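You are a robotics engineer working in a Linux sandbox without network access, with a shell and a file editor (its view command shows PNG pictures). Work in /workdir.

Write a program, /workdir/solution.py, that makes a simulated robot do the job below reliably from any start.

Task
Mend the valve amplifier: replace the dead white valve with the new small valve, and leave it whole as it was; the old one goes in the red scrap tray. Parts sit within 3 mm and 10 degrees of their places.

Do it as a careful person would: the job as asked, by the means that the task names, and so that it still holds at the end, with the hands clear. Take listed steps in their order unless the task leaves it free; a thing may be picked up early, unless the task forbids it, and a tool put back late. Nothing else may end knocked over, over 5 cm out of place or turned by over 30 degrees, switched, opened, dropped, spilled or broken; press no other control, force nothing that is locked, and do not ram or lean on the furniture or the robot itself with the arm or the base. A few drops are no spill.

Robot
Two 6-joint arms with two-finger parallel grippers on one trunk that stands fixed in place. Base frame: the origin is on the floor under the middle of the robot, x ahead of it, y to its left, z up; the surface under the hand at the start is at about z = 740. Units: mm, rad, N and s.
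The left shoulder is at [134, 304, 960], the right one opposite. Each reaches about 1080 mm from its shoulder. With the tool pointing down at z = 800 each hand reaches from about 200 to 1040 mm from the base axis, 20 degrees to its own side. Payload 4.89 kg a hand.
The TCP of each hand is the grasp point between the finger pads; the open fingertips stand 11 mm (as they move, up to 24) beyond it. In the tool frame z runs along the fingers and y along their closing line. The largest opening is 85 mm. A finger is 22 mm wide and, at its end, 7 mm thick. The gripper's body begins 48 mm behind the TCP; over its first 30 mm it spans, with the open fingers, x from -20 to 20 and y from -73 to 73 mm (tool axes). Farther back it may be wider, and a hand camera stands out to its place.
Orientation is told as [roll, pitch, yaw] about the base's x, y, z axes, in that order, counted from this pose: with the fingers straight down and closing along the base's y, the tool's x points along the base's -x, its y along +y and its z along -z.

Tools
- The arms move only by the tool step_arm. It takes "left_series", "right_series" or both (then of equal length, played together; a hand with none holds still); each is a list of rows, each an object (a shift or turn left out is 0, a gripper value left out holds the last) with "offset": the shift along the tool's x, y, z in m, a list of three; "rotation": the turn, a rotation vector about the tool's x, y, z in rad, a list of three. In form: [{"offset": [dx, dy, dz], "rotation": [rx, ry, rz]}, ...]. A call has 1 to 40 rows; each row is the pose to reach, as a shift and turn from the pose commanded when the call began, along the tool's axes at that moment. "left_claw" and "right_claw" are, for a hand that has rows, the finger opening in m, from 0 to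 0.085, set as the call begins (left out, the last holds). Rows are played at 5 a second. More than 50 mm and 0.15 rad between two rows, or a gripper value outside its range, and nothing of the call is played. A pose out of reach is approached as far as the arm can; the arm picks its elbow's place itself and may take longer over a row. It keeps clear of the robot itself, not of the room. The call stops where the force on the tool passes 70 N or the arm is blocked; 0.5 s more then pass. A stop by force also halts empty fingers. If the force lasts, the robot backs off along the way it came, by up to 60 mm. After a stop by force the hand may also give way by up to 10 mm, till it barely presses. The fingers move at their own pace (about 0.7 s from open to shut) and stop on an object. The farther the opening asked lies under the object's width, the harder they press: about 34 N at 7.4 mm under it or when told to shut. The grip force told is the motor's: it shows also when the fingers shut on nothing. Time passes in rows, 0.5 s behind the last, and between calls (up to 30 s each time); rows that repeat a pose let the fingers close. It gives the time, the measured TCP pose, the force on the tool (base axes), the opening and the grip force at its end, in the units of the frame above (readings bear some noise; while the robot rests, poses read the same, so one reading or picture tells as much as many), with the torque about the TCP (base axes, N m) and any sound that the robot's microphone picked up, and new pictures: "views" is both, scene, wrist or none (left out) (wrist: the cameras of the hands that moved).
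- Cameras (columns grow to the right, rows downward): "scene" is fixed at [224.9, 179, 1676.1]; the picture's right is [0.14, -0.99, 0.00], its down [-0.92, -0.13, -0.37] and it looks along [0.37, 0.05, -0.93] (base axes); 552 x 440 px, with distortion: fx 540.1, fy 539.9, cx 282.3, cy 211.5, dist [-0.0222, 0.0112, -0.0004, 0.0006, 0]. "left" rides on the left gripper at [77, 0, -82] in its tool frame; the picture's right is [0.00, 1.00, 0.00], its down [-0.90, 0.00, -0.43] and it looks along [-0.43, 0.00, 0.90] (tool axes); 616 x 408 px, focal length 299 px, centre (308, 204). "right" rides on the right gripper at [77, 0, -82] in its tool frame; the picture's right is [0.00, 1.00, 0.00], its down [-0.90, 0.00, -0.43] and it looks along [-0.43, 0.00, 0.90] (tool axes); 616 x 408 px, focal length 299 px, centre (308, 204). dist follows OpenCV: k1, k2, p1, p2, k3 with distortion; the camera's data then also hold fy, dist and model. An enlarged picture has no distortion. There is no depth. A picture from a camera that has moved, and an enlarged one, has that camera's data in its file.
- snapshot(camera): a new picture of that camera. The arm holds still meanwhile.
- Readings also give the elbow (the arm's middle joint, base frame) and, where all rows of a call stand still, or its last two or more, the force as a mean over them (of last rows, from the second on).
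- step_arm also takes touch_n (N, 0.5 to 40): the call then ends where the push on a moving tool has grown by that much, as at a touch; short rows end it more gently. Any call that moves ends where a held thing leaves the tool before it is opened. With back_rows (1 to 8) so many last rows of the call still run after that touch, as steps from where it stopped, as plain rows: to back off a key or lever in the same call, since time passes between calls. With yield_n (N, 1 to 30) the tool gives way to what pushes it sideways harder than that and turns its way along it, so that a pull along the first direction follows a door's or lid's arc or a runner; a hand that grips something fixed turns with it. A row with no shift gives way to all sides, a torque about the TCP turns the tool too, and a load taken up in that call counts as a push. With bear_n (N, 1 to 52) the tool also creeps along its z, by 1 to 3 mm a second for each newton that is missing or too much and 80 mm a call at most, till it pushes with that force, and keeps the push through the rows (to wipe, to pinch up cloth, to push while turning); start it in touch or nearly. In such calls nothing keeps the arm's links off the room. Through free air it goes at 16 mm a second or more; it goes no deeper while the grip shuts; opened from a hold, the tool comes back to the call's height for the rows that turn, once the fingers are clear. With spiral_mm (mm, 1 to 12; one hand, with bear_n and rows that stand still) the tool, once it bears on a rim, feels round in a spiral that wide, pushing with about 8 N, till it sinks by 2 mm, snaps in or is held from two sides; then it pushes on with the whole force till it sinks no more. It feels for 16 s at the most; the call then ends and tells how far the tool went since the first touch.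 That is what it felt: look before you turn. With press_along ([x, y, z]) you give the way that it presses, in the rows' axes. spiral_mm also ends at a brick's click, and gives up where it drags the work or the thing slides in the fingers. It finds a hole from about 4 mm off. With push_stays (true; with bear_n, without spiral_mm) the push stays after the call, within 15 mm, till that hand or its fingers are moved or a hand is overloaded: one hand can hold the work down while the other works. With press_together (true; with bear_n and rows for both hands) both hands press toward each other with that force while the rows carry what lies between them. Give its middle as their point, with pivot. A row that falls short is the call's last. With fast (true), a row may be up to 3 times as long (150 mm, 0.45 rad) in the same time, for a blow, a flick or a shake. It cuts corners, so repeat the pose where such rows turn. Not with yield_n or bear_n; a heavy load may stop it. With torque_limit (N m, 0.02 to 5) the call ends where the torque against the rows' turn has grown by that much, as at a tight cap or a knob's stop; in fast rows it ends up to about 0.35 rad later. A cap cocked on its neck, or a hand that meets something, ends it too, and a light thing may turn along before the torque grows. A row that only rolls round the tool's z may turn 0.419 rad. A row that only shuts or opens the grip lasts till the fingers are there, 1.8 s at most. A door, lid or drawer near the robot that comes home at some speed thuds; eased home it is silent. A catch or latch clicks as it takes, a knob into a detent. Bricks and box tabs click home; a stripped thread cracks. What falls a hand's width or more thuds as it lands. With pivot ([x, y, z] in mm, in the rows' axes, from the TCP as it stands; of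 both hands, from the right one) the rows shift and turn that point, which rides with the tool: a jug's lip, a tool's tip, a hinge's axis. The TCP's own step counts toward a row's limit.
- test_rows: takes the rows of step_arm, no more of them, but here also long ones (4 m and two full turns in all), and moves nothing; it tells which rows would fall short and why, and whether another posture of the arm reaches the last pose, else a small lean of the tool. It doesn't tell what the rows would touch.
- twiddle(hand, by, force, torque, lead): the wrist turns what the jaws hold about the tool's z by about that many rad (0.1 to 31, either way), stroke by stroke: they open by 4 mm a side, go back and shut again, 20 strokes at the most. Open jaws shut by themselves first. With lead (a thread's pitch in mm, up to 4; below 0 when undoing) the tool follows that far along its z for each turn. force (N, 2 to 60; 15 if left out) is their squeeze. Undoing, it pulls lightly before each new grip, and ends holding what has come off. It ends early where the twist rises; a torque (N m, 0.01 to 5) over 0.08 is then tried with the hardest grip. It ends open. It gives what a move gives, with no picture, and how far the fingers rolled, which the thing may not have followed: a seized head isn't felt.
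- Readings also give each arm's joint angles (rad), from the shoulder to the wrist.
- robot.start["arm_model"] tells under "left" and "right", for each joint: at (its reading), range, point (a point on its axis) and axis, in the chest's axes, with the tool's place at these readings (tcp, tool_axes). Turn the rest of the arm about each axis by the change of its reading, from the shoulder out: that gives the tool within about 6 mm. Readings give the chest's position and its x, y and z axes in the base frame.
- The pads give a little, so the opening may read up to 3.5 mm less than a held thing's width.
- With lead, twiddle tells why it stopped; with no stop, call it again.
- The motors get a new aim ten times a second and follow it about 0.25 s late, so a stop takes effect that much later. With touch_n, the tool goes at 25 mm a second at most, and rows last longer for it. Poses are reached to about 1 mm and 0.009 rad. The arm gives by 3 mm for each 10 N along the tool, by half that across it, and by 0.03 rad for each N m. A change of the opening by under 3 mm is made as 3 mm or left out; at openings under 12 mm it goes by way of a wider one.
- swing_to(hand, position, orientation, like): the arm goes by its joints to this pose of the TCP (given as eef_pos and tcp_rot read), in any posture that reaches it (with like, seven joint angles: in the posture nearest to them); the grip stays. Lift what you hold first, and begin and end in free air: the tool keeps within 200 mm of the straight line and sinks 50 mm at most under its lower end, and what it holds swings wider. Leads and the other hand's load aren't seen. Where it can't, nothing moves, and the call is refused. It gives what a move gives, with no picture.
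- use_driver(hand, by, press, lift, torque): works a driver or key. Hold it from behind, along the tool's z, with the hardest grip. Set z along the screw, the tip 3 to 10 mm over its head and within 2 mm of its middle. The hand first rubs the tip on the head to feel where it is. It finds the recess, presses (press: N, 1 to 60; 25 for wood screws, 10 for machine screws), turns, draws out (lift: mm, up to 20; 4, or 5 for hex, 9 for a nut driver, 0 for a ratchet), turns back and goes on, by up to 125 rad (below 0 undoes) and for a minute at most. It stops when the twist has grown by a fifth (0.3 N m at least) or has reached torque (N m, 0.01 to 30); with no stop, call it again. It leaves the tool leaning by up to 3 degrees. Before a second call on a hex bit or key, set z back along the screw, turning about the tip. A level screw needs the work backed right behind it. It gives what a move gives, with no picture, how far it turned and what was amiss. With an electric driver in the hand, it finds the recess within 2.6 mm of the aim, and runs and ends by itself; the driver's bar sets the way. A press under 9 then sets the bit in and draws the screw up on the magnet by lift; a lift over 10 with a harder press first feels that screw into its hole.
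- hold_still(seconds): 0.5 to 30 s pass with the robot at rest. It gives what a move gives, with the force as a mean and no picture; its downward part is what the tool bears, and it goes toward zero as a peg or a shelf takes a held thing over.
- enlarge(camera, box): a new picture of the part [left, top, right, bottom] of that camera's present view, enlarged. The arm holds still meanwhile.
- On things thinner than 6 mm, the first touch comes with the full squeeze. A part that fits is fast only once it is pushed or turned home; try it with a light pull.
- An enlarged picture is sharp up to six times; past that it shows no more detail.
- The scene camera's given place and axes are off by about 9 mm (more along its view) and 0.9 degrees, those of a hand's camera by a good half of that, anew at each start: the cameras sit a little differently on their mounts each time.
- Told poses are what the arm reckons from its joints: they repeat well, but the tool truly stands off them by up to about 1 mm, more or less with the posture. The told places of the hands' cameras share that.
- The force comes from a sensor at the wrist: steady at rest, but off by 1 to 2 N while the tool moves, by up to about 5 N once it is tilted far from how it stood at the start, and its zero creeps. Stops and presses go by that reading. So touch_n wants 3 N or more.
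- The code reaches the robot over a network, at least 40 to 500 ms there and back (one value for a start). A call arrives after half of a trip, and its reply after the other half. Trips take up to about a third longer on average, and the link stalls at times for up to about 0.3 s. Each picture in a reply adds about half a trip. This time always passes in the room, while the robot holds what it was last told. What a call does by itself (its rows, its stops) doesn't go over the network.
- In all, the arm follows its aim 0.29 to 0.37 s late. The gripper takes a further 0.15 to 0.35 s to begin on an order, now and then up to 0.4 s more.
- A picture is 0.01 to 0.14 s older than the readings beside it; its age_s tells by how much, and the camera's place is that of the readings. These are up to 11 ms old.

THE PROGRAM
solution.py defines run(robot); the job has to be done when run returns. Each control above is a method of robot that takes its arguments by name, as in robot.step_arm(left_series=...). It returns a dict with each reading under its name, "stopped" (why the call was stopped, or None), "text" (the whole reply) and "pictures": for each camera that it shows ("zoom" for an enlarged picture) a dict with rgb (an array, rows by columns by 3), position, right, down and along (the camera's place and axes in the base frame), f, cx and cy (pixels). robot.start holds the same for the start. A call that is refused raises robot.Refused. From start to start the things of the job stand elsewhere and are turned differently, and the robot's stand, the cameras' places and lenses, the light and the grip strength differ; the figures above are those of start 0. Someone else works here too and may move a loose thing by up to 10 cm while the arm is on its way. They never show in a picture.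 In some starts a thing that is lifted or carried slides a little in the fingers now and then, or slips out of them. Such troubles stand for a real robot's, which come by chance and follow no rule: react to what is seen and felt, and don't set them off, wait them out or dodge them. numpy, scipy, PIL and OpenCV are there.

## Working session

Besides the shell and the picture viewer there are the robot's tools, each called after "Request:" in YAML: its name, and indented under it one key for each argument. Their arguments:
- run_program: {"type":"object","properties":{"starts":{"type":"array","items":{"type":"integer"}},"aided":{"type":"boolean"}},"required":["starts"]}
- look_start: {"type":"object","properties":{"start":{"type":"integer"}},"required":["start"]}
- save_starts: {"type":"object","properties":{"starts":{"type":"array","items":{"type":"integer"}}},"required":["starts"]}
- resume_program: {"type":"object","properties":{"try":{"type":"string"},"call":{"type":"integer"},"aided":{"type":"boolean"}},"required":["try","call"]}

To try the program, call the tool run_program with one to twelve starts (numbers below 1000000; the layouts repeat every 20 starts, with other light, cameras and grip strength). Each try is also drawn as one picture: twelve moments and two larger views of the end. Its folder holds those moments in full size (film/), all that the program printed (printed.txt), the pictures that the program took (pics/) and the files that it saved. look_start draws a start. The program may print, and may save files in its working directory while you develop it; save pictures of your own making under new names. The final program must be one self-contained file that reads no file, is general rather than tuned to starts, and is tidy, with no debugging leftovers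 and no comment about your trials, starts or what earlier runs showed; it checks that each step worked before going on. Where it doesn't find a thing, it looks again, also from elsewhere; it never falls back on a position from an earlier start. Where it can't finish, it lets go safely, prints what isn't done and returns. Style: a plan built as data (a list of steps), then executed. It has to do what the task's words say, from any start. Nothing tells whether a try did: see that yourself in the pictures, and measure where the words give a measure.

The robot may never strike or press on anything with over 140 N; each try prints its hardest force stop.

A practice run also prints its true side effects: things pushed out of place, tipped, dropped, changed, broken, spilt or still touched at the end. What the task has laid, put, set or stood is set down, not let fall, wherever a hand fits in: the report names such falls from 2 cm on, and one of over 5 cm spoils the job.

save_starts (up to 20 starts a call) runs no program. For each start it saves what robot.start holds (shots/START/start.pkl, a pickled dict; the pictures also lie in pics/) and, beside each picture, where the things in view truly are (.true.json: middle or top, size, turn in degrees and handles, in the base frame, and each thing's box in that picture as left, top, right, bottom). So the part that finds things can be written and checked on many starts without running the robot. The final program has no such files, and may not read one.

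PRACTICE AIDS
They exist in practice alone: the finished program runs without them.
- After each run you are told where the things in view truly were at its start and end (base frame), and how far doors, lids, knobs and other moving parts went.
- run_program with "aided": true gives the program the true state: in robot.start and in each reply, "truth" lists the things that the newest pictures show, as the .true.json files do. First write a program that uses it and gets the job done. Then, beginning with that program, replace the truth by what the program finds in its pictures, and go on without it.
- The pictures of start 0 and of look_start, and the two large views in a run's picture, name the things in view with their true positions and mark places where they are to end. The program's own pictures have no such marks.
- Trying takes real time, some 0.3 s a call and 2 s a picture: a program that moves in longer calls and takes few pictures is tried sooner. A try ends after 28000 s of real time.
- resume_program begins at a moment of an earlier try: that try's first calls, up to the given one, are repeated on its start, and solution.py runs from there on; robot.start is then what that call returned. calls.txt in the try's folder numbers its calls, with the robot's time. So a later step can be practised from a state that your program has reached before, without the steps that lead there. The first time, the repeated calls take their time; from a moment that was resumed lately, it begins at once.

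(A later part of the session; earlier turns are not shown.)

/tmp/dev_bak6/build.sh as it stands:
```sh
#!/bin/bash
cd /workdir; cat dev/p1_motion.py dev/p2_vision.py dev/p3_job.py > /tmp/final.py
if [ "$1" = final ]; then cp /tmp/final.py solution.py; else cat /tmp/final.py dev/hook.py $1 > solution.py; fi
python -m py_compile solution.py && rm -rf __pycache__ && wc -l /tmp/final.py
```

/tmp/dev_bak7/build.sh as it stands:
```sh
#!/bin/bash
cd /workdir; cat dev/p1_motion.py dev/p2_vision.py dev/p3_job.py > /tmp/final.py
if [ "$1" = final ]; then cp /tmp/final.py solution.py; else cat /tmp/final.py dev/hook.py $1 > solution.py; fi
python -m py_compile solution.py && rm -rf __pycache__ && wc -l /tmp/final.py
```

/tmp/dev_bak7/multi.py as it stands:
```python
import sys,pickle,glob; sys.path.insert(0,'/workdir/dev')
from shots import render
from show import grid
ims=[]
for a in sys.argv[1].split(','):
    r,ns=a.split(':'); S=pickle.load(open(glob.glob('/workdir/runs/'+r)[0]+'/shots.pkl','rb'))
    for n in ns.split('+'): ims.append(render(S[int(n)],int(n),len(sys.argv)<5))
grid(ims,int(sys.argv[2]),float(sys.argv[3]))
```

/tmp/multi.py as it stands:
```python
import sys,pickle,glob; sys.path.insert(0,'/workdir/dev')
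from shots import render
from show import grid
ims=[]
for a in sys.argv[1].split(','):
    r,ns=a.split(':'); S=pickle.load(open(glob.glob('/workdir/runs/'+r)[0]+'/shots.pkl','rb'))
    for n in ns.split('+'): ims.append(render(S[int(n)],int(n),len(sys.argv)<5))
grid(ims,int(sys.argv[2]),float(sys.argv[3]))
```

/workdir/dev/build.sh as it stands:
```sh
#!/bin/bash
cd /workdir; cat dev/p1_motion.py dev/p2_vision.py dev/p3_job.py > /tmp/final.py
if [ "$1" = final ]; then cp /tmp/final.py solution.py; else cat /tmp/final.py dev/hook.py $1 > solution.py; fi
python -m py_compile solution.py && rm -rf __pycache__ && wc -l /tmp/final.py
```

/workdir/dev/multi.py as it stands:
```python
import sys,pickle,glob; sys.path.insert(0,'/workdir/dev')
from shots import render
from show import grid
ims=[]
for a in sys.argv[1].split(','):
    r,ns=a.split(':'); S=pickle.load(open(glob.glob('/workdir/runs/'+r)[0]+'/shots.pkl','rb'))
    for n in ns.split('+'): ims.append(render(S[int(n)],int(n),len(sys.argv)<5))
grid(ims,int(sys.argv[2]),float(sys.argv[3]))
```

Request:
run_program:
  starts: [290,281,288,275,277,279,280,283,284,285,286,287]
  aided: true

```text
start 290: the program ran to its end; ended at 321 s after 153 calls; force stops 0; side effects: none; picture: runs/037_start290/film.png
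truly, at the start (base frame, mm): big power valve middle [825.0, 232.0, 848.0], turned -90.0 degrees; big power valve middle [825.0, 292.0, 848.0], turned -90.0 degrees; new small valve middle [679.0, 409.0, 756.0], turned 68.0 degrees; blue shielding can middle [825.0, 115.0, 841.0], turned -90.0 degrees; dead white valve middle [825.0, 115.0, 839.0], turned -90.0 degrees; scrap tray top [822.0, -75.0, 744.0], turned -78.0 degrees; red jack plug middle [794.0, -211.0, 747.0], turned 179.0 degrees; yellow jack plug middle [838.0, -193.0, 747.0], turned 179.0 degrees; red scrap tray middle [822.0, -75.0, 756.0], turned -78.0 degrees; green jack plug middle [882.0, -209.0, 747.0], turned 179.0 degrees; purple jack plug middle [926.0, -199.0, 747.0], turned 179.0 degrees
truly, at the end (base frame, mm): big power valve middle [825.0, 232.0, 848.0], turned -90.0 degrees; big power valve middle [825.0, 292.0, 848.0], turned -90.0 degrees; new small valve middle [825.0, 115.0, 839.0], turned -90.0 degrees; blue shielding can middle [825.0, 115.0, 841.0], turned -90.0 degrees; dead white valve middle [817.0, -68.0, 760.0], turned 105.0 degrees; scrap tray top [822.0, -75.0, 744.0], turned -78.0 degrees; valve amplifier chassis middle [856.0, 170.0, 803.0], turned -90.0 degrees; valve block middle [912.0, 426.0, 751.0], turned -60.0 degrees
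The valve is replaced.

start 281: the program ran to its end; ended at 450 s after 170 calls; force stops 0; side effects: none; picture: runs/037_start281/film.png
truly, at the start (base frame, mm): big power valve middle [825.0, 232.0, 848.0], turned -90.0 degrees; big power valve middle [825.0, 292.0, 848.0], turned -90.0 degrees; new small valve middle [772.0, 471.0, 756.0], turned 113.0 degrees; blue shielding can middle [825.0, 115.0, 841.0], turned -90.0 degrees; dead white valve middle [825.0, 115.0, 839.0], turned -90.0 degrees; scrap tray top [773.0, -77.0, 744.0], turned -92.0 degrees; red scrap tray middle [773.0, -77.0, 756.0], turned -92.0 degrees
truly, at the end (base frame, mm): big power valve middle [825.0, 232.0, 848.0], turned -90.0 degrees; big power valve middle [825.0, 292.0, 848.0], turned -90.0 degrees; new small valve middle [825.0, 115.0, 839.0], turned -91.0 degrees; blue shielding can middle [825.0, 115.0, 841.0], turned -90.0 degrees; dead white valve middle [775.0, -78.0, 760.0], turned 91.0 degrees; scrap tray top [773.0, -77.0, 744.0], turned -92.0 degrees; valve block middle [835.0, 392.0, 751.0], turned -98.0 degrees; valve amplifier chassis middle [856.0, 170.0, 803.0], turned -90.0 degrees
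The valve is replaced.

start 288: the program ran to its end; ended at 346 s after 150 calls; force stops 0; side effects: none; picture: runs/037_start288/film.png
truly, at the start (base frame, mm): big power valve middle [825.0, 232.0, 848.0], turned -90.0 degrees; big power valve middle [825.0, 292.0, 848.0], turned -90.0 degrees; new small valve middle [728.0, 454.0, 756.0], turned -76.0 degrees; blue shielding can middle [825.0, 115.0, 841.0], turned -90.0 degrees; dead white valve middle [825.0, 115.0, 839.0], turned -90.0 degrees; scrap tray top [909.0, -87.0, 744.0], turned -85.0 degrees; red jack plug middle [794.0, -211.0, 747.0], turned 179.0 degrees; yellow jack plug middle [838.0, -193.0, 747.0], turned 179.0 degrees; green jack plug middle [882.0, -209.0, 747.0], turned 179.0 degrees
truly, at the end (base frame, mm): big power valve middle [825.0, 232.0, 848.0], turned -90.0 degrees; big power valve middle [825.0, 292.0, 848.0], turned -90.0 degrees; new small valve middle [825.0, 115.0, 839.0], turned -91.0 degrees; blue shielding can middle [825.0, 115.0, 841.0], turned -90.0 degrees; dead white valve middle [908.0, -87.0, 760.0], turned 99.0 degrees; scrap tray top [909.0, -87.0, 744.0], turned -85.0 degrees; valve block middle [859.0, 393.0, 751.0], turned -75.0 degrees; valve amplifier chassis middle [856.0, 170.0, 803.0], turned -90.0 degrees
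The valve is replaced.

start 275: the program ran to its end; ended at 372 s after 166 calls; force stops 0; side effects: none; picture: runs/037_start275/film.png
truly, at the start (base frame, mm): big power valve middle [625.0, 232.0, 848.0], turned -90.0 degrees; big power valve middle [625.0, 292.0, 848.0], turned -90.0 degrees; new small valve middle [534.0, 455.0, 756.0], turned 133.0 degrees; blue shielding can middle [625.0, 115.0, 841.0], turned -90.0 degrees; dead white valve middle [625.0, 115.0, 839.0], turned -90.0 degrees; scrap tray top [620.0, -64.0, 744.0], turned -87.0 degrees; red scrap tray middle [620.0, -64.0, 756.0], turned -87.0 degrees; valve amplifier chassis middle [656.0, 170.0, 803.0], turned -90.0 degrees; yellow jack plug middle [638.0, -193.0, 747.0], turned 179.0 degrees; red jack plug middle [594.0, -211.0, 747.0], turned 179.0 degrees; green jack plug middle [682.0, -209.0, 747.0], turned 179.0 degrees; valve block middle [565.0, 407.0, 751.0], turned -115.0 degrees; purple jack plug middle [726.0, -199.0, 747.0], turned 179.0 degrees
truly, at the end (base frame, mm): big power valve middle [625.0, 232.0, 848.0], turned -90.0 degrees; big power valve middle [625.0, 292.0, 848.0], turned -90.0 degrees; new small valve middle [625.0, 115.0, 839.0], turned -91.0 degrees; blue shielding can middle [625.0, 115.0, 841.0], turned -90.0 degrees; dead white valve middle [620.0, -56.0, 760.0], turned 96.0 degrees; scrap tray top [620.0, -64.0, 744.0], turned -87.0 degrees; valve block middle [565.0, 407.0, 751.0], turned -115.0 degrees; valve amplifier chassis middle [656.0, 170.0, 803.0], turned -90.0 degrees; red jack plug middle [594.0, -211.0, 747.0], turned 179.0 degrees; yellow jack plug middle [638.0, -193.0, 747.0], turned 179.0 degrees
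The valve is replaced.

start 277: the program ran to its end; ended at 382 s after 146 calls; force stops 0; side effects: none; picture: runs/037_start277/film.png
truly, at the start (base frame, mm): big power valve middle [725.0, 232.0, 848.0], turned -90.0 degrees; big power valve middle [725.0, 292.0, 848.0], turned -90.0 degrees; new small valve middle [672.0, 457.0, 756.0], turned -98.0 degrees; blue shielding can middle [725.0, 115.0, 841.0], turned -90.0 degrees; dead white valve middle [725.0, 115.0, 839.0], turned -90.0 degrees; scrap tray top [778.0, -87.0, 744.0], turned -83.0 degrees; valve amplifier chassis middle [756.0, 170.0, 803.0], turned -90.0 degrees
truly, at the end (base frame, mm): big power valve middle [725.0, 232.0, 848.0], turned -90.0 degrees; big power valve middle [725.0, 292.0, 848.0], turned -90.0 degrees; new small valve middle [725.0, 115.0, 839.0], turned -90.0 degrees; blue shielding can middle [725.0, 115.0, 841.0], turned -90.0 degrees; dead white valve middle [778.0, -87.0, 760.0], turned 100.0 degrees; scrap tray top [778.0, -87.0, 744.0], turned -83.0 degrees; valve amplifier chassis middle [756.0, 170.0, 803.0], turned -90.0 degrees; valve block middle [826.0, 417.0, 751.0], turned -87.0 degrees
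The valve is replaced.

start 279: the program ran to its end; ended at 392 s after 179 calls; force stops 0; side effects: none; picture: runs/037_start279/film.png
truly, at the start (base frame, mm): big power valve middle [725.0, 232.0, 848.0], turned -90.0 degrees; big power valve middle [725.0, 292.0, 848.0], turned -90.0 degrees; new small valve middle [597.0, 266.0, 756.0], turned 169.0 degrees; blue shielding can middle [725.0, 115.0, 841.0], turned -90.0 degrees; dead white valve middle [725.0, 115.0, 839.0], turned -90.0 degrees; scrap tray top [717.0, -82.0, 744.0], turned -89.0 degrees; valve block middle [756.0, 434.0, 751.0], turned -89.0 degrees; valve amplifier chassis middle [756.0, 170.0, 803.0], turned -90.0 degrees; red jack plug middle [694.0, -211.0, 747.0], turned 179.0 degrees; red scrap tray middle [717.0, -82.0, 756.0], turned -89.0 degrees; yellow jack plug middle [738.0, -193.0, 747.0], turned 179.0 degrees; green jack plug middle [782.0, -209.0, 747.0], turned 179.0 degrees
truly, at the end (base frame, mm): big power valve middle [725.0, 232.0, 848.0], turned -90.0 degrees; big power valve middle [725.0, 292.0, 848.0], turned -90.0 degrees; new small valve middle [725.0, 115.0, 839.0], turned -90.0 degrees; blue shielding can middle [725.0, 115.0, 841.0], turned -90.0 degrees; dead white valve middle [716.0, -74.0, 760.0], turned 94.0 degrees; scrap tray top [717.0, -82.0, 744.0], turned -89.0 degrees; valve block middle [756.0, 434.0, 751.0], turned -89.0 degrees; valve amplifier chassis middle [756.0, 170.0, 803.0], turned -90.0 degrees
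The valve is replaced.

start 280: the program ran to its end; ended at 387 s after 172 calls; force stops 0; side effects: none; picture: runs/037_start280/film.png
truly, at the start (base frame, mm): big power valve middle [575.0, 332.0, 848.0], turned -90.0 degrees; big power valve middle [575.0, 392.0, 848.0], turned -90.0 degrees; new small valve middle [561.0, 504.0, 756.0], turned -46.0 degrees; blue shielding can middle [575.0, 215.0, 841.0], turned -90.0 degrees; dead white valve middle [575.0, 215.0, 839.0], turned -90.0 degrees; scrap tray top [541.0, 18.0, 744.0], turned -101.0 degrees; red scrap tray middle [541.0, 18.0, 756.0], turned -101.0 degrees; yellow jack plug middle [588.0, -93.0, 747.0], turned 179.0 degrees; red jack plug middle [544.0, -111.0, 747.0], turned 179.0 degrees; green jack plug middle [632.0, -109.0, 747.0], turned 179.0 degrees; purple jack plug middle [676.0, -99.0, 747.0], turned 179.0 degrees; valve amplifier chassis middle [606.0, 270.0, 803.0], turned -90.0 degrees; valve block middle [705.0, 521.0, 751.0], turned -90.0 degrees
truly, at the end (base frame, mm): big power valve middle [575.0, 332.0, 848.0], turned -90.0 degrees; big power valve middle [575.0, 392.0, 848.0], turned -90.0 degrees; new small valve middle [575.0, 215.0, 839.0], turned -90.0 degrees; blue shielding can middle [575.0, 215.0, 841.0], turned -90.0 degrees; dead white valve middle [539.0, 11.0, 760.0], turned 76.0 degrees; scrap tray top [541.0, 18.0, 744.0], turned -101.0 degrees; valve amplifier chassis middle [606.0, 270.0, 803.0], turned -90.0 degrees; red jack plug middle [544.0, -111.0, 747.0], turned 179.0 degrees; valve block middle [705.0, 521.0, 751.0], turned -90.0 degrees
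The valve is replaced.

start 283: the program ran to its end; ended at 303 s after 147 calls; force stops 0; side effects: none; picture: runs/037_start283/film.png
truly, at the start (base frame, mm): big power valve middle [625.0, 332.0, 848.0], turned -90.0 degrees; big power valve middle [625.0, 392.0, 848.0], turned -90.0 degrees; new small valve middle [721.0, 613.0, 756.0], turned 40.0 degrees; blue shielding can middle [625.0, 215.0, 841.0], turned -90.0 degrees; dead white valve middle [625.0, 215.0, 839.0], turned -90.0 degrees; scrap tray top [566.0, 22.0, 744.0], turned -100.0 degrees; red scrap tray middle [566.0, 22.0, 756.0], turned -100.0 degrees; red jack plug middle [594.0, -111.0, 747.0], turned 179.0 degrees; yellow jack plug middle [638.0, -93.0, 747.0], turned 179.0 degrees; green jack plug middle [682.0, -109.0, 747.0], turned 179.0 degrees; purple jack plug middle [726.0, -99.0, 747.0], turned 179.0 degrees; valve amplifier chassis middle [656.0, 270.0, 803.0], turned -90.0 degrees; valve block middle [633.0, 497.0, 751.0], turned -82.0 degrees
truly, at the end (base frame, mm): big power valve middle [625.0, 332.0, 848.0], turned -90.0 degrees; big power valve middle [625.0, 392.0, 848.0], turned -90.0 degrees; new small valve middle [625.0, 215.0, 839.0], turned -91.0 degrees; blue shielding can middle [625.0, 215.0, 841.0], turned -90.0 degrees; dead white valve middle [568.0, 29.0, 760.0], turned 83.0 degrees; scrap tray top [566.0, 22.0, 744.0], turned -100.0 degrees; valve block middle [633.0, 497.0, 751.0], turned -82.0 degrees; valve amplifier chassis middle [656.0, 270.0, 803.0], turned -90.0 degrees
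The valve is replaced.

start 284: the program ran to its end; ended at 375 s after 175 calls; force stops 0; side effects: none; picture: runs/037_start284/film.png
truly, at the start (base frame, mm): big power valve middle [675.0, 232.0, 848.0], turned -90.0 degrees; big power valve middle [675.0, 292.0, 848.0], turned -90.0 degrees; new small valve middle [495.0, 314.0, 756.0], turned -118.0 degrees; blue shielding can middle [675.0, 115.0, 841.0], turned -90.0 degrees; dead white valve middle [675.0, 115.0, 839.0], turned -90.0 degrees; scrap tray top [602.0, -85.0, 744.0], turned -88.0 degrees; red scrap tray middle [602.0, -85.0, 756.0], turned -88.0 degrees; red jack plug middle [644.0, -211.0, 747.0], turned 179.0 degrees; yellow jack plug middle [688.0, -193.0, 747.0], turned 179.0 degrees; green jack plug middle [732.0, -209.0, 747.0], turned 179.0 degrees; purple jack plug middle [776.0, -199.0, 747.0], turned 179.0 degrees; valve amplifier chassis middle [706.0, 170.0, 803.0], turned -90.0 degrees
truly, at the end (base frame, mm): big power valve middle [675.0, 232.0, 848.0], turned -90.0 degrees; big power valve middle [675.0, 292.0, 848.0], turned -90.0 degrees; new small valve middle [675.0, 115.0, 839.0], turned -90.0 degrees; blue shielding can middle [675.0, 115.0, 841.0], turned -90.0 degrees; dead white valve middle [604.0, -84.0, 760.0], turned 94.0 degrees; scrap tray top [602.0, -85.0, 744.0], turned -88.0 degrees; valve amplifier chassis middle [706.0, 170.0, 803.0], turned -90.0 degrees; red jack plug middle [644.0, -211.0, 747.0], turned 179.0 degrees; valve block middle [783.0, 444.0, 751.0], turned -100.0 degrees
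The valve is replaced.

start 285: the program ran to its end; ended at 384 s after 168 calls; force stops 0; side effects: none; picture: runs/037_start285/film.png
truly, at the start (base frame, mm): big power valve middle [675.0, 232.0, 848.0], turned -90.0 degrees; big power valve middle [675.0, 292.0, 848.0], turned -90.0 degrees; new small valve middle [771.0, 514.0, 756.0], turned 62.0 degrees; blue shielding can middle [675.0, 115.0, 841.0], turned -90.0 degrees; dead white valve middle [675.0, 115.0, 839.0], turned -90.0 degrees; scrap tray top [674.0, -74.0, 744.0], turned -84.0 degrees; red scrap tray middle [674.0, -74.0, 756.0], turned -84.0 degrees
truly, at the end (base frame, mm): big power valve middle [675.0, 232.0, 848.0], turned -90.0 degrees; big power valve middle [675.0, 292.0, 848.0], turned -90.0 degrees; new small valve middle [675.0, 115.0, 839.0], turned -89.0 degrees; blue shielding can middle [675.0, 115.0, 841.0], turned -90.0 degrees; dead white valve middle [674.0, -67.0, 760.0], turned 100.0 degrees; scrap tray top [674.0, -74.0, 744.0], turned -84.0 degrees; valve amplifier chassis middle [706.0, 170.0, 803.0], turned -90.0 degrees; valve block middle [757.0, 397.0, 751.0], turned -119.0 degrees; red jack plug middle [644.0, -211.0, 747.0], turned 179.0 degrees
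The valve is replaced.

start 286: the program ran to its end; ended at 383 s after 174 calls; force stops 0; side effects: none; picture: runs/037_start286/film.png
truly, at the start (base frame, mm): big power valve middle [625.0, 332.0, 848.0], turned -90.0 degrees; big power valve middle [625.0, 392.0, 848.0], turned -90.0 degrees; new small valve middle [751.0, 545.0, 756.0], turned -177.0 degrees; blue shielding can middle [625.0, 215.0, 841.0], turned -90.0 degrees; dead white valve middle [625.0, 215.0, 839.0], turned -90.0 degrees; scrap tray top [704.0, 27.0, 744.0], turned -80.0 degrees; valve block middle [610.0, 503.0, 751.0], turned -106.0 degrees; red scrap tray middle [704.0, 27.0, 756.0], turned -80.0 degrees; red jack plug middle [594.0, -111.0, 747.0], turned 179.0 degrees; yellow jack plug middle [638.0, -93.0, 747.0], turned 179.0 degrees; valve amplifier chassis middle [656.0, 270.0, 803.0], turned -90.0 degrees; green jack plug middle [682.0, -109.0, 747.0], turned 179.0 degrees; purple jack plug middle [726.0, -99.0, 747.0], turned 179.0 degrees
truly, at the end (base frame, mm): big power valve middle [625.0, 332.0, 848.0], turned -90.0 degrees; big power valve middle [625.0, 392.0, 848.0], turned -90.0 degrees; new small valve middle [625.0, 215.0, 839.0], turned -90.0 degrees; blue shielding can middle [625.0, 215.0, 841.0], turned -90.0 degrees; dead white valve middle [704.0, 28.0, 760.0], turned 102.0 degrees; scrap tray top [704.0, 27.0, 744.0], turned -80.0 degrees; valve block middle [610.0, 503.0, 751.0], turned -106.0 degrees; valve amplifier chassis middle [656.0, 270.0, 803.0], turned -90.0 degrees
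The valve is replaced.

start 287: the program ran to its end; ended at 314 s after 142 calls; force stops 0; side effects: none; picture: runs/037_start287/film.png
truly, at the start (base frame, mm): big power valve middle [675.0, 282.0, 848.0], turned -90.0 degrees; big power valve middle [675.0, 342.0, 848.0], turned -90.0 degrees; new small valve middle [710.0, 562.0, 756.0], turned 55.0 degrees; blue shielding can middle [675.0, 165.0, 841.0], turned -90.0 degrees; dead white valve middle [675.0, 165.0, 839.0], turned -90.0 degrees; scrap tray top [715.0, -25.0, 744.0], turned -76.0 degrees; valve block middle [618.0, 462.0, 751.0], turned -92.0 degrees; valve amplifier chassis middle [706.0, 220.0, 803.0], turned -90.0 degrees; red jack plug middle [644.0, -161.0, 747.0], turned 179.0 degrees; yellow jack plug middle [688.0, -143.0, 747.0], turned 179.0 degrees; red scrap tray middle [715.0, -25.0, 756.0], turned -76.0 degrees
truly, at the end (base frame, mm): big power valve middle [675.0, 282.0, 848.0], turned -90.0 degrees; big power valve middle [675.0, 342.0, 848.0], turned -90.0 degrees; new small valve middle [675.0, 165.0, 839.0], turned -90.0 degrees; blue shielding can middle [675.0, 165.0, 841.0], turned -90.0 degrees; dead white valve middle [716.0, -30.0, 760.0], turned 107.0 degrees; scrap tray top [715.0, -25.0, 744.0], turned -76.0 degrees; valve block middle [619.0, 462.0, 751.0], turned -92.0 degrees; valve amplifier chassis middle [706.0, 220.0, 803.0], turned -90.0 degrees
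The valve is replaced.
```

```bash
cd /workdir; grep -c "MOVED\|TIGHT" runs/037_*/log.txt | tr '\n' ' '; echo; cat runs/03[67]_*/log.txt | grep -o "o [0-9.]* .*" | sed 's/o [0-9.]* //; s/row [0-9]*/row/; s/[0-9.]\+/N/g' | cut -c1-110 | sort | uniq -c | sort -rn | head -20; cat dev/x_drop.py; dev/build.sh dev/x_drop.py
```

```text
runs/037_start275/log.txt:0 runs/037_start277/log.txt:0 runs/037_start279/log.txt:0 runs/037_start280/log.txt:0 runs/037_start281/log.txt:0 runs/037_start283/log.txt:0 runs/037_start284/log.txt:0 runs/037_start285/log.txt:0 runs/037_start286/log.txt:0 runs/037_start287/log.txt:0 runs/037_start288/log.txt:0 runs/037_start290/log.txt:0 
   1959  
    124 stopped in row (left hand): the force on the tool changed by as much as was asked; the commanded pose now lies
     44  snap
     43  pop
      4 stopped in row (left hand): it sank and bears again, or is held from two sides; the commanded pose is now the 


# ---- development only: let parts fall now and then
import random as _random
_rng = _random.Random(); _budget = [4]; _play = Arm.play; _seen = {}
def _play2(self, poses, claw=None, **o):
    job = _jobs[0] if _jobs else None
    if job and self is job.arm and job.held and claw is None and not o and len(poses) > 6 and _budget[0] and _seen.get(job.held.name, 0) < 2 \
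            and _rng.random() < (0.55 if apart(poses[0], poses[-1]) > 40 else 0.06):
        _budget[0] -= 1; _seen[job.held.name] = _seen.get(job.held.name, 0) + 1; k = _rng.randrange(1, len(poses) - 2); shut = 2 * job.held.kind.radius - 10
        _play(self, poses[:k]); _say("INJECT", job.held.name, middle(job.held.kind, job.held_pose())); _print("x: DROP " + job.held.name)
        watch, self.watch = self.watch, None
        _play(self, poses[k:k + 2], claw=self.opening + 10); self.watch = watch
        _play(self, [self.aim] * 2, claw=shut)
        return _play(self, poses[k + 2:])
    return _play(self, poses, claw, **o)
Arm.play = _play2

1863 /tmp/final.py
```

Request:
run_program:
  starts: [289,291,292,293,294,295,296,297]
  aided: true

```text
start 289: the program ran to its end; ended at 2140 s after 657 calls; force stops 0; side effects: none; picture: runs/038_start289/film.png
truly, at the start (base frame, mm): big power valve middle [575.0, 282.0, 848.0], turned -90.0 degrees; big power valve middle [575.0, 342.0, 848.0], turned -90.0 degrees; new small valve middle [673.0, 445.0, 756.0], turned -54.0 degrees; blue shielding can middle [575.0, 165.0, 841.0], turned -90.0 degrees; dead white valve middle [575.0, 165.0, 839.0], turned -90.0 degrees; scrap tray top [605.0, -24.0, 744.0], turned -88.0 degrees; red scrap tray middle [605.0, -24.0, 756.0], turned -88.0 degrees; valve block middle [518.0, 453.0, 751.0], turned -126.0 degrees; yellow jack plug middle [588.0, -143.0, 747.0], turned 179.0 degrees; red jack plug middle [544.0, -161.0, 747.0], turned 179.0 degrees; green jack plug middle [632.0, -159.0, 747.0], turned 179.0 degrees; purple jack plug middle [676.0, -149.0, 747.0], turned 179.0 degrees; valve amplifier chassis middle [606.0, 220.0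, 803.0], turned -90.0 degrees
truly, at the end (base frame, mm): big power valve middle [575.0, 282.0, 848.0], turned -90.0 degrees; big power valve middle [575.0, 342.0, 848.0], turned -90.0 degrees; new small valve middle [268.0, 404.0, 756.0], turned 7.0 degrees; blue shielding can middle [424.0, 210.0, 786.0], turned -90.0 degrees; dead white valve middle [602.0, -29.0, 760.0], turned 94.0 degrees; scrap tray top [605.0, -24.0, 744.0], turned -88.0 degrees; red scrap tray middle [605.0, -24.0, 756.0], turned -88.0 degrees; purple jack plug middle [676.0, -149.0, 747.0], turned 179.0 degrees; valve leaflet middle [908.0, 223.0, 873.0], turned -86.0 degrees; green jack plug middle [632.0, -159.0, 747.0], turned 179.0 degrees; yellow jack plug middle [588.0, -143.0, 747.0], turned 179.0 degrees; valve amplifier chassis middle [606.0, 220.0, 803.0], turned -90.0 degrees; red jack plug middle [544.0, -161.0, 747.0], turned 179.0 degrees; pedalboard middle [808.0, -360.0, 781.0], turned -90.0 degrees; patch plan card middle [969.0, -360.0, 883.0], turned -90.0 degrees
x: DROP dead valve
lay the dead valve in the red tray: the dead valve has slipped out of the fingers
lay the dead valve in the red tray: the dead valve has slipped out of the fingers
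x: DROP dead valve
lay the dead valve in the red tray: the dead valve has slipped out of the fingers
x: DROP new valve
stand the new valve in its block: the new valve has slipped out of the fingers
stand the new valve in its block: the arm did not get there: it fell short
x: DROP new valve
stand the new valve in its block: the new valve has slipped out of the fingers
stand the new valve in its block: the new valve is not to be seen
stand the new valve in its block: the new valve is not to be seen
stand the new valve in its block: the new valve is not to be seen
stand the new valve in its block: the new valve is not to be seen
stand the new valve in its block: the new valve is not to be seen
stand the new valve in its block: the new valve is not to be seen
stand the new valve in its block: the new valve is not to be seen
Not done: stand the new valve in its block; push the new valve home; put the can back on; see that the dead valve is still in the tray; draw the hand back

start 291: the program ran to its end; ended at 783 s after 337 calls; force stops 0; side effects: none; picture: runs/038_start291/film.png
truly, at the start (base frame, mm): big power valve middle [725.0, 232.0, 848.0], turned -90.0 degrees; big power valve middle [725.0, 292.0, 848.0], turned -90.0 degrees; new small valve middle [576.0, 373.0, 756.0], turned 111.0 degrees; blue shielding can middle [725.0, 115.0, 841.0], turned -90.0 degrees; dead white valve middle [725.0, 115.0, 839.0], turned -90.0 degrees; scrap tray top [756.0, -72.0, 744.0], turned -82.0 degrees; red jack plug middle [694.0, -211.0, 747.0], turned 179.0 degrees; valve block middle [685.0, 394.0, 751.0], turned -96.0 degrees; yellow jack plug middle [738.0, -193.0, 747.0], turned 179.0 degrees; red scrap tray middle [756.0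, -72.0, 756.0], turned -82.0 degrees
truly, at the end (base frame, mm): big power valve middle [725.0, 232.0, 848.0], turned -90.0 degrees; big power valve middle [725.0, 292.0, 848.0], turned -90.0 degrees; new small valve middle [725.0, 115.0, 839.0], turned -90.0 degrees; blue shielding can middle [725.0, 115.0, 841.0], turned 45.0 degrees; dead white valve middle [753.0, -81.0, 760.0], turned 94.0 degrees; scrap tray top [756.0, -72.0, 744.0], turned -82.0 degrees; valve block middle [685.0, 394.0, 751.0], turned -96.0 degrees; valve amplifier chassis middle [756.0, 170.0, 803.0], turned -90.0 degrees
x: DROP dead valve
lay the dead valve in the red tray: the dead valve has slipped out of the fingers
x: DROP new valve
stand the new valve in its block: the new valve has slipped out of the fingers
put the can back on: the can has slipped out of the fingers
put the can back on: the can stood upside down
x: DROP can
put the can back on: the can has slipped out of the fingers
put the can back on: the can did not come between the fingers
put the can back on: the can did not come between the fingers
The valve is replaced.

start 292: the program ran to its end; ended at 936 s after 357 calls; force stops 0; side effects: valve shield on the floor; picture: runs/038_start292/film.png
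truly, at the start (base frame, mm): big power valve middle [625.0, 282.0, 848.0], turned -90.0 degrees; big power valve middle [625.0, 342.0, 848.0], turned -90.0 degrees; new small valve middle [499.0, 335.0, 756.0], turned 179.0 degrees; blue shielding can middle [625.0, 165.0, 841.0], turned -90.0 degrees; dead white valve middle [625.0, 165.0, 839.0], turned -90.0 degrees; scrap tray top [751.0, -29.0, 744.0], turned -77.0 degrees; red jack plug middle [594.0, -161.0, 747.0], turned 179.0 degrees; yellow jack plug middle [638.0, -143.0, 747.0], turned 179.0 degrees; green jack plug middle [682.0, -159.0, 747.0], turned 179.0 degrees; red scrap tray middle [751.0, -29.0, 756.0], turned -77.0 degrees; purple jack plug middle [726.0, -149.0, 747.0], turned 179.0 degrees; valve block middle [663.0, 467.0, 751.0], turned -70.0 degrees; valve amplifier chassis middle [656.0, 220.0, 803.0], turned -90.0 degrees
truly, at the end (base frame, mm): big power valve middle [625.0, 282.0, 848.0], turned -90.0 degrees; big power valve middle [625.0, 342.0, 848.0], turned -90.0 degrees; new small valve middle [557.0, 343.0, 756.0], turned -133.0 degrees; blue shielding can middle [815.0, 454.0, 21.0], turned -90.0 degrees; dead white valve middle [625.0, 165.0, 839.0], turned -90.0 degrees; scrap tray top [751.0, -29.0, 744.0], turned -77.0 degrees; red scrap tray middle [751.0, -29.0, 756.0], turned -77.0 degrees; purple jack plug middle [726.0, -149.0, 747.0], turned 179.0 degrees; green jack plug middle [682.0, -159.0, 747.0], turned 179.0 degrees; yellow jack plug middle [638.0, -143.0, 747.0], turned 179.0 degrees; valve amplifier chassis middle [656.0, 220.0, 803.0], turned -90.0 degrees; red jack plug middle [594.0, -161.0, 747.0], turned 179.0 degrees; valve leaflet middle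 [918.0, 335.0, 873.0], turned -84.0 degrees; pedalboard middle [858.0, -360.0, 781.0], turned -90.0 degrees; patch plan card middle [1019.0, -360.0, 883.0], turned -90.0 degrees
x: DROP can
take the can off and stand it aside: the can has slipped out of the fingers
take the can off and stand it aside: the can did not come between the fingers
take the can off and stand it aside: the can did not come between the fingers
x: DROP can
take the can off and stand it aside: the can has slipped out of the fingers
take the can off and stand it aside: the can is not to be seen
take the can off and stand it aside: the can is not to be seen
take the can off and stand it aside: the can is not to be seen
take the can off and stand it aside: the can is not to be seen
take the can off and stand it aside: the can is not to be seen
take the can off and stand it aside: the can is not to be seen
Not done: take the can off and stand it aside; find the way round that the socket is keyed; lay the dead valve in the red tray; see where the block is now; stand the new valve in its block; push the new valve home; put the can back on; see that the dead valve is still in the tray; draw the hand back

start 293: the program ran to its end; ended at 530 s after 242 calls; force stops 0; side effects: none; picture: runs/038_start293/film.png
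truly, at the start (base frame, mm): big power valve middle [625.0, 282.0, 848.0], turned -90.0 degrees; big power valve middle [625.0, 342.0, 848.0], turned -90.0 degrees; new small valve middle [729.0, 496.0, 756.0], turned -3.0 degrees; blue shielding can middle [625.0, 165.0, 841.0], turned -90.0 degrees; dead white valve middle [625.0, 165.0, 839.0], turned -90.0 degrees; scrap tray top [612.0, -18.0, 744.0], turned -93.0 degrees; red scrap tray middle [612.0, -18.0, 756.0], turned -93.0 degrees; red jack plug middle [594.0, -161.0, 747.0], turned 179.0 degrees; yellow jack plug middle [638.0, -143.0, 747.0], turned 179.0 degrees; green jack plug middle [682.0, -159.0, 747.0], turned 179.0 degrees; valve block middle [639.0, 444.0, 751.0], turned -72.0 degrees; purple jack plug middle [726.0, -149.0, 747.0], turned 179.0 degrees; valve amplifier chassis middle [656.0, 220.0, 803.0], turned -90.0 degrees
truly, at the end (base frame, mm): big power valve middle [625.0, 282.0, 848.0], turned -90.0 degrees; big power valve middle [625.0, 342.0, 848.0], turned -90.0 degrees; new small valve middle [625.0, 165.0, 839.0], turned -90.0 degrees; blue shielding can middle [625.0, 165.0, 841.0], turned -90.0 degrees; dead white valve middle [612.0, -9.0, 760.0], turned 90.0 degrees; scrap tray top [612.0, -18.0, 744.0], turned -93.0 degrees; valve block middle [639.0, 444.0, 751.0], turned -72.0 degrees; valve amplifier chassis middle [656.0, 220.0, 803.0], turned -90.0 degrees; red jack plug middle [594.0, -161.0, 747.0], turned 179.0 degrees
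x: DROP new valve
push the new valve home: the new valve has slipped out of the fingers
x: DROP new valve
push the new valve home: the new valve has slipped out of the fingers
The valve is replaced.

start 294: the program ran to its end; ended at 696 s after 323 calls; force stops 0; side effects: dead valve was dropped, not set down; picture: runs/038_start294/film.png
truly, at the start (base frame, mm): big power valve middle [725.0, 232.0, 848.0], turned -90.0 degrees; big power valve middle [725.0, 292.0, 848.0], turned -90.0 degrees; new small valve middle [922.0, 460.0, 756.0], turned -9.0 degrees; blue shielding can middle [725.0, 115.0, 841.0], turned -90.0 degrees; dead white valve middle [725.0, 115.0, 839.0], turned -90.0 degrees; scrap tray top [626.0, -87.0, 744.0], turned -83.0 degrees; red scrap tray middle [626.0, -87.0, 756.0], turned -83.0 degrees; red jack plug middle [694.0, -211.0, 747.0], turned 179.0 degrees; yellow jack plug middle [738.0, -193.0, 747.0], turned 179.0 degrees; green jack plug middle [782.0, -209.0, 747.0], turned 179.0 degrees; valve block middle [730.0, 446.0, 751.0], turned -113.0 degrees; valve amplifier chassis middle [756.0, 170.0, 803.0], turned -90.0 degrees; purple jack plug middle [826.0, -199.0, 747.0], turned 179.0 degrees
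truly, at the end (base frame, mm): big power valve middle [725.0, 232.0, 848.0], turned -90.0 degrees; big power valve middle [725.0, 292.0, 848.0], turned -90.0 degrees; new small valve middle [725.0, 115.0, 839.0], turned -93.0 degrees; blue shielding can middle [725.0, 115.0, 841.0], turned -90.0 degrees; dead white valve middle [633.0, -87.0, 760.0], turned 101.0 degrees; scrap tray top [626.0, -87.0, 744.0], turned -83.0 degrees; valve block middle [730.0, 446.0, 751.0], turned -113.0 degrees; valve amplifier chassis middle [756.0, 170.0, 803.0], turned -90.0 degrees
x: DROP can
take the can off and stand it aside: the can has slipped out of the fingers
x: DROP dead valve
lay the dead valve in the red tray: the dead valve has slipped out of the fingers
x: DROP dead valve
lay the dead valve in the red tray: the dead valve has slipped out of the fingers
x: DROP new valve
stand the new valve in its block: the new valve has slipped out of the fingers
push the new valve home: the block is not where it was
push the new valve home: the block is not where it was
push the new valve home: the block is not where it was
push the new valve home: the block is not where it was
push the new valve home: the block is not where it was
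push the new valve home: the block is not where it was
The valve is replaced.

start 295: the program ran to its end; ended at 699 s after 288 calls; force stops 0; side effects: none; picture: runs/038_start295/film.png
truly, at the start (base frame, mm): big power valve middle [625.0, 232.0, 848.0], turned -90.0 degrees; big power valve middle [625.0, 292.0, 848.0], turned -90.0 degrees; new small valve middle [534.0, 455.0, 756.0], turned 133.0 degrees; blue shielding can middle [625.0, 115.0, 841.0], turned -90.0 degrees; dead white valve middle [625.0, 115.0, 839.0], turned -90.0 degrees; scrap tray top [620.0, -64.0, 744.0], turned -87.0 degrees; valve block middle [565.0, 407.0, 751.0], turned -115.0 degrees; red scrap tray middle [620.0, -64.0, 756.0], turned -87.0 degrees; red jack plug middle [594.0, -211.0, 747.0], turned 179.0 degrees; yellow jack plug middle [638.0, -193.0, 747.0], turned 179.0 degrees; green jack plug middle [682.0, -209.0, 747.0], turned 179.0 degrees; valve amplifier chassis middle [656.0, 170.0, 803.0], turned -90.0 degrees; purple jack plug middle [726.0, -199.0, 747.0], turned 179.0 degrees
truly, at the end (base frame, mm): big power valve middle [625.0, 232.0, 848.0], turned -90.0 degrees; big power valve middle [625.0, 292.0, 848.0], turned -90.0 degrees; new small valve middle [625.0, 115.0, 839.0], turned -90.0 degrees; blue shielding can middle [625.0, 115.0, 841.0], turned 60.0 degrees; dead white valve middle [602.0, -56.0, 760.0], turned 93.0 degrees; scrap tray top [620.0, -64.0, 744.0], turned -87.0 degrees; valve block middle [568.0, 406.0, 751.0], turned -126.0 degrees; valve amplifier chassis middle [656.0, 170.0, 803.0], turned -90.0 degrees; red jack plug middle [594.0, -211.0, 747.0], turned 179.0 degrees; yellow jack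 plug middle [638.0, -193.0, 747.0], turned 179.0 degrees
x: DROP can
take the can off and stand it aside: the can has slipped out of the fingers
x: DROP dead valve
lay the dead valve in the red tray: the dead valve has slipped out of the fingers
stand the new valve in its block: the new valve has slipped out of the fingers
x: DROP new valve
stand the new valve in its block: the new valve has slipped out of the fingers
x: DROP new valve
put the can back on: the can stood upside down
The valve is replaced.

start 296: the program ran to its end; ended at 369 s after 176 calls; force stops 0; side effects: none; picture: runs/038_start296/film.png
truly, at the start (base frame, mm): big power valve middle [625.0, 232.0, 848.0], turned -90.0 degrees; big power valve middle [625.0, 292.0, 848.0], turned -90.0 degrees; new small valve middle [629.0, 505.0, 756.0], turned -4.0 degrees; blue shielding can middle [625.0, 115.0, 841.0], turned -90.0 degrees; dead white valve middle [625.0, 115.0, 839.0], turned -90.0 degrees; scrap tray top [641.0, -76.0, 744.0], turned -85.0 degrees; red scrap tray middle [641.0, -76.0, 756.0], turned -85.0 degrees; red jack plug middle [594.0, -211.0, 747.0], turned 179.0 degrees; yellow jack plug middle [638.0, -193.0, 747.0], turned 179.0 degrees; green jack plug middle [682.0, -209.0, 747.0], turned 179.0 degrees; valve block middle [672.0, 399.0, 751.0], turned -54.0 degrees; valve amplifier chassis middle [656.0, 170.0, 803.0], turned -90.0 degrees; purple jack plug middle [726.0, -199.0, 747.0], turned 179.0 degrees
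truly, at the end (base frame, mm): big power valve middle [625.0, 232.0, 848.0], turned -90.0 degrees; big power valve middle [625.0, 292.0, 848.0], turned -90.0 degrees; new small valve middle [625.0, 115.0, 839.0], turned -88.0 degrees; blue shielding can middle [625.0, 115.0, 841.0], turned -91.0 degrees; dead white valve middle [640.0, -69.0, 760.0], turned 98.0 degrees; scrap tray top [641.0, -76.0, 744.0], turned -85.0 degrees; valve block middle [672.0, 398.0, 751.0], turned -55.0 degrees; valve amplifier chassis middle [656.0, 170.0, 803.0], turned -90.0 degrees; red jack plug middle [594.0, -211.0, 747.0], turned 179.0 degrees; yellow jack plug middle [638.0, -193.0, 747.0], turned 179.0 degrees
x: DROP can
take the can off and stand it aside: the can has slipped out of the fingers
x: DROP new valve
stand the new valve in its block: the new valve has slipped out of the fingers
The valve is replaced.

start 297: the program ran to its end; ended at 746 s after 320 calls; force stops 0; side effects: none; picture: runs/038_start297/film.png
truly, at the start (base frame, mm): big power valve middle [725.0, 232.0, 848.0], turned -90.0 degrees; big power valve middle [725.0, 292.0, 848.0], turned -90.0 degrees; new small valve middle [672.0, 457.0, 756.0], turned -98.0 degrees; blue shielding can middle [725.0, 115.0, 841.0], turned -90.0 degrees; dead white valve middle [725.0, 115.0, 839.0], turned -90.0 degrees; scrap tray top [778.0, -87.0, 744.0], turned -83.0 degrees; red scrap tray middle [778.0, -87.0, 756.0], turned -83.0 degrees; red jack plug middle [694.0, -211.0, 747.0], turned 179.0 degrees; yellow jack plug middle [738.0, -193.0, 747.0], turned 179.0 degrees; valve amplifier chassis middle [756.0, 170.0, 803.0], turned -90.0 degrees; green jack plug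 middle [782.0, -209.0, 747.0], turned 179.0 degrees; purple jack plug middle [826.0, -199.0, 747.0], turned 179.0 degrees
truly, at the end (base frame, mm): big power valve middle [725.0, 232.0, 848.0], turned -90.0 degrees; big power valve middle [725.0, 292.0, 848.0], turned -90.0 degrees; new small valve middle [725.0, 115.0, 839.0], turned -90.0 degrees; blue shielding can middle [725.0, 115.0, 841.0], turned -91.0 degrees; dead white valve middle [781.0, -105.0, 760.0], turned 109.0 degrees; scrap tray top [779.0, -97.0, 744.0], turned -79.0 degrees; valve amplifier chassis middle [756.0, 170.0, 803.0], turned -90.0 degrees; valve block middle [826.0, 417.0, 751.0], turned -87.0 degrees
x: DROP can
take the can off and stand it aside: the can has slipped out of the fingers
x: DROP can
take the can off and stand it aside: the can has slipped out of the fingers
x: DROP dead valve
lay the dead valve in the red tray: the dead valve has slipped out of the fingers
x: DROP dead valve
lay the dead valve in the red tray: the dead valve has slipped out of the fingers
put the can back on: the can stood upside down
put the can back on: the can has slipped out of the fingers
The valve is replaced.
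```

```bash
cd /workdir; n=$(grep "STEP push" runs/038_start294/log.txt | head -1 | sed 's/^\[ *\([0-9]*\).*/\1/'); W=130 dev/lg 038_start294 $((n-2)) $((n+36)) | head -90
```

```text
174 truth new [731, 447, 791] -138.0 0
174 note new valve standing mid [730.3 446. 791. ] z[0. 0. 100.]
176 align 69 0.75 [732.1 447. 748.4] z[0 0 100] x[-87 -50 0]
176 STEP push the new valve home
176 note new valve lost mid [730.3 446. 791. ] z[0. 0. 100.]
177 reach cost 0.61 [723.3 433.5 843.1] z[12 22 -97] x[-46 -85 -25]
178 align 70 0.94 [732.2 447.2 748.1] z[0 0 100] x[100 0 0]
178 stripe 70 0.02 -115.2
179 reach cost 0.49 [719. 429.8 841.8] z[20 24 -95] x[-95 -17 -25]
180 align 71 0.89 [731.9 446.8 748.1] z[0 0 100] x[100 0 0]
180 stripe 71 0.01 -136.4
181 reach cost 0.66 [738.5 427.7 841.7] z[-16 27 -95] x[91 -33 -25]
182 align 72 0.96 [731. 446.8 748. ] z[0 0 100] x[100 0 0]
182 stripe 72 0.01 -42.2
182 note new valve standing mid [731. 446.8 791. ] z[0. 0. 100.]
184 reach cost 2.15 [726.3 432.4 862.9] z[9 26 -96] x[30 91 28]
185 align 73 0.60 [731.6 446.2 749.1] z[0 0 100] x[31 95 0]
188 held new valve in tool [-16.8 -0. 59.9] z[27 0 -96] x[96 0 27]
189 align 74 0.60 [730.9 446.4 748. ] z[0 0 100] x[31 95 0]
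189 held new valve in tool [-17.2 0.3 59.8] z[27 0 -96] x[96 0 27]
190 truth new [731, 447, 821] -138.0 0
191 align 75 0.66 [731.4 446.3 777.7] z[0 -1 100] x[31 95 1]
191 held new valve in tool [-17.2 0. 59.7] z[27 0 -96] x[96 0 27]
192 truth new [724, 115, 869] -30.0 0
192 reach cost 0.23 [724.3 114.4 888.2] z[-27 0 -96] x[-96 0 27]
193 align 76 0.94 [725. 114.4 826.9] z[0 0 100] x[-100 0 0]
193 held new valve in tool [-17. -0. 59.1] z[27 0 -96] x[96 0 27]
194 align 77 0.96 [724.9 114.5 827.4] z[-1 0 100] x[-100 0 -1]
194 held new valve in tool [-16.8 0. 58.7] z[27 0 -96] x[96 0 27]
194 stripe 77 0.04 -130.8
195 truth new [730, 447, 825] -90.0 0
195 reach cost 0.35 [730.2 446.2 844. ] z[-14 23 -96] x[-48 83 27]
196 align 78 0.61 [730.7 446. 782.7] z[0 0 100] x[-50 87 0]
196 held new valve in tool [-17.1 0. 58.9] z[27 0 -96] x[96 0 27]
197 search [79] hole 0.62 [729.8 447.9 740. ] -21
197 align 79 0.00 [730.8 445.9 740. ] z[0 0 100] x[93 -36 0]
197 search [79] hole 0.61 [730.2 448. 740. ] -23
197 align 79 0.00 [730.2 446. 740. ] z[0 0 100] x[92 -39 0]
197 pinpoint 79 hole 0.18 [729.8 447.9 740. ]
198 truth new [865, 445, 827] -88.0 4
198 reach cost 1.07 [866.4 443.6 846. ] z[-19 29 -94] x[-51 79 34]
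199 search [80] hole 0.73 [731.7 445.9 740. ] -22
199 align 80 1.00 [729.1 445.3 740. ] z[0 0 100] x[92 -38 0]
199 search [80] hole 0.73 [731.6 445.7 740. ] -22
199 align 80 1.00 [729.1 445.3 740. ] z[0 0 100] x[93 -37 0]
199 pinpoint 80 hole 1.09 [729.1 445.3 740. ]
199 PRINT push the new valve home: the block is not where it was
199 STEP push the new valve home
200 truth new [726, 114, 869] -30.0 0
200 reach cost 0.13 [724.5 114.4 887.3] z[-27 0 -96] x[-96 0 27]
201 align 81 0.91 [726.3 113.4 827.1] z[0 0 100] x[-100 0 0]
201 held new valve in tool [-17.1 0.1 58.4] z[27 0 -96] x[96 0 27]
202 align 82 0.94 [726.9 113.4 822.3] z[2 0 100] x[-100 0 2]
202 held new valve in tool [-16.9 0.2 58. ] z[27 0 -96] x[96 0 27]
202 stripe 82 0.07 -118.4
203 truth new [728, 446, 825] -90.0 0
203 reach cost 0.35 [728.7 445.5 843.4] z[-14 24 -96] x[-48 83 27]
204 align 83 0.60 [728.9 445.9 783.1] z[0 0 100] x[-50 87 0]
204 held new valve in tool [-16.8 0.3 58.5] z[27 0 -96] x[96 0 27]
205 search [84] hole 0.62 [729.9 448.6 740. ] -22
205 align 84 0.00 [729.9 446.6 740. ] z[0 0 100] x[93 -37 0]
205 search [84] hole 0.62 [729.8 448.6 740. ] -22
205 align 84 0.00 [729.8 446.6 740. ] z[0 0 100] x[93 -37 0]
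205 pinpoint 84 hole 0.18 [729.8 448.6 740. ]
206 truth new [865, 445, 827] -88.0 4
206 reach cost 1.07 [865.2 442.9 846. ] z[-19 29 -94] x[-51 79 34]
207 search [85] hole 0.74 [731.5 445.6 740. ] -23
207 align 85 1.00 [729.1 445.3 740. ] z[0 0 100] x[92 -39 0]
207 search [85] hole 0.74 [731.5 445.6 740. ] -23
207 align 85 1.00 [729.1 445.3 740. ] z[0 0 100] x[92 -39 0]
207 pinpoint 85 hole 1.10 [729.1 445.3 740. ]
207 PRINT push the new valve home: the block is not where it was
207 STEP push the new valve home
208 truth new [725, 114, 867] -32.0 0
208 reach cost 0.13 [724.8 114.2 886.9] z[-27 0 -96] x[-96 0 27]
209 truth new [725, 114, 868] -32.0 0
209 align 86 0.94 [724.8 113.7 826.4] z[0 0 100] x[-100 0 0]
209 held new valve in tool [-16.8 -0.1 58.1] z[27 0 -96] x[96 0 27]
210 align 87 0.94 [724.8 113.7 826.6] z[0 0 100] x[-100 0 0]
210 held new valve in tool [-16.7 -0.1 58. ] z[27 0 -96] x[96 0 27]
210 stripe 87 0.09 -119.8
211 truth new [729, 446, 824] -92.0 0
211 reach cost 0.35 [729.1 445.5 843.3] z[-14 24 -96] x[-48 83 27]
212 align 88 0.60 [729.6 446. 782.5] z[0 0 100] x[-50 87 0]
212 held new valve in tool [-17.1 0.1 58.5] z[27 0 -96] x[96 0 27]
```

```bash
cd /workdir; grep "INJECT\|PRINT\|truth new" runs/038_start289/log.txt | cut -c1-140 | sed -n 1,40p | tail -32; cat runs/038_start289/printed.txt | head -0
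```

```text
[ 56 127.5] INJECT dead valve [568.  141.5 865.8]
[ 59 132.6] PRINT lay the dead valve in the red tray: the dead valve has slipped out of the fingers
[103 260.0] PRINT lay the dead valve in the red tray: the dead valve has slipped out of the fingers
[120 300.6] INJECT dead valve [495.4 -13.5 764.1]
[131 325.1] PRINT lay the dead valve in the red tray: the dead valve has slipped out of the fingers
[160 412.7]    truth new small valve [673.0, 445.0, 756.0] -53.0 92
[162 416.0]    truth new small valve [672.0, 445.0, 795.0] -53.0 92
[164 422.1]    truth new small valve [440.0, 389.0, 836.0] -42.0 92
[164 422.1] INJECT new valve [438.8 388.5 836.6]
[165 424.2]    truth new small valve [373.0, 413.0, 756.0] -16.0 92
[166 425.9]    truth new small valve [372.0, 413.0, 756.0] -17.0 92
[167 427.3] PRINT stand the new valve in its block: the new valve has slipped out of the fingers
[180 469.3]    truth new small valve [371.0, 413.0, 756.0] -17.0 92
[181 469.3]    truth new small valve [372.0, 413.0, 756.0] -17.0 92
[182 472.6]    truth new small valve [371.0, 414.0, 796.0] -17.0 92
[184 496.8]    truth new small valve [476.0, 416.0, 826.0] -15.0 47
[185 498.4]    truth new small valve [476.0, 416.0, 856.0] -15.0 47
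[185 498.4] PRINT stand the new valve in its block: the arm did not get there: it fell short
[186 499.6]    truth new small valve [482.0, 421.0, 853.0] -14.0 41
[186 499.6] INJECT new valve [480.4 421.4 853.5]
[187 501.0]    truth new small valve [430.0, 398.0, 756.0] 166.0 91
[188 502.8]    truth new small valve [281.0, 406.0, 756.0] 8.0 92
[189 504.8]    truth new small valve [268.0, 404.0, 756.0] 7.0 92
[189 504.8] PRINT stand the new valve in its block: the new valve has slipped out of the fingers
[255 724.7] PRINT stand the new valve in its block: the new valve is not to be seen
[321 968.9] PRINT stand the new valve in its block: the new valve is not to be seen
[387 1189.8] PRINT stand the new valve in its block: the new valve is not to be seen
[459 1441.4] PRINT stand the new valve in its block: the new valve is not to be seen
[525 1686.1] PRINT stand the new valve in its block: the new valve is not to be seen
[585 1896.5] PRINT stand the new valve in its block: the new valve is not to be seen
[657 2139.5] PRINT stand the new valve in its block: the new valve is not to be seen
[657 2139.5] PRINT Not done: stand the new valve in its block; push the new valve home; put the can back on; see that the dead valve is stil
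```

```bash
cd /workdir; grep -n "^BLOCK\|^FILLED_BLOCK" -B1 -A12 dev/p2_vision.py | head -50; python dev/multi.py 038_start294:79+80+77 3 0.8; grep -c "lined up\|stripe is not" runs/0[23]*/printed.txt | grep -v ":0"
```

```text
167-
168:BLOCK = Template({"hole": ring(7, 20, 6), "collar": ring(14, 22), "edge": oblong(27, 27, 22),
169-                  "corners": lattice((-26, 26), (-26, 26), [22]), "around": oblong(35, 35, 22)},
170-                 block_rule, standing(TABLE), math.pi / 2, 0.5, HOLE)
171:FILLED_BLOCK = BLOCK._replace(rule=filled_block_rule, drum=None)
172-TRAY = Template({"floor": lattice((-40, 0, 40), (-25, 0, 25), [4]),
173-                 **{"rim%d" % i: side for i, side in enumerate(np.split(oblong(62, 42, 32), 4))},
174-                 **{"beyond%d" % i: side for i, side in enumerate(np.split(oblong(69, 49, 32), 4))}},
175-                tray_rule, standing(TABLE), math.pi)
176-LEAFLET = Template({"left_foot": lattice([0], np.linspace(30, 200, 9), (4, 14)),
177-                    "right_foot": lattice([0], np.linspace(-200, -30, 9), (4, 14)),
178-                    "below": lattice([0], np.linspace(-200, 200, 17), (-6, -20)),
179-                    "ground": lattice([0], np.linspace(-200, 200, 17), (-35, -50, -65)),
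180-                    **{name: lattice([0], ys, np.linspace(5, 80, 5)) for name, ys in (
181-                        ("left", (195, 205)), ("beyond_left", (216, 226)),
182-                        ("right", (-195, -205)), ("beyond_right", (-216, -226)))}},
183-                   leaflet_rule, lambda yaw: standing(TABLE)(yaw) @ rigid(turn=Y * 0.46), math.tau)
runs/024_start201/printed.txt:1
runs/034_start251/printed.txt:1
```

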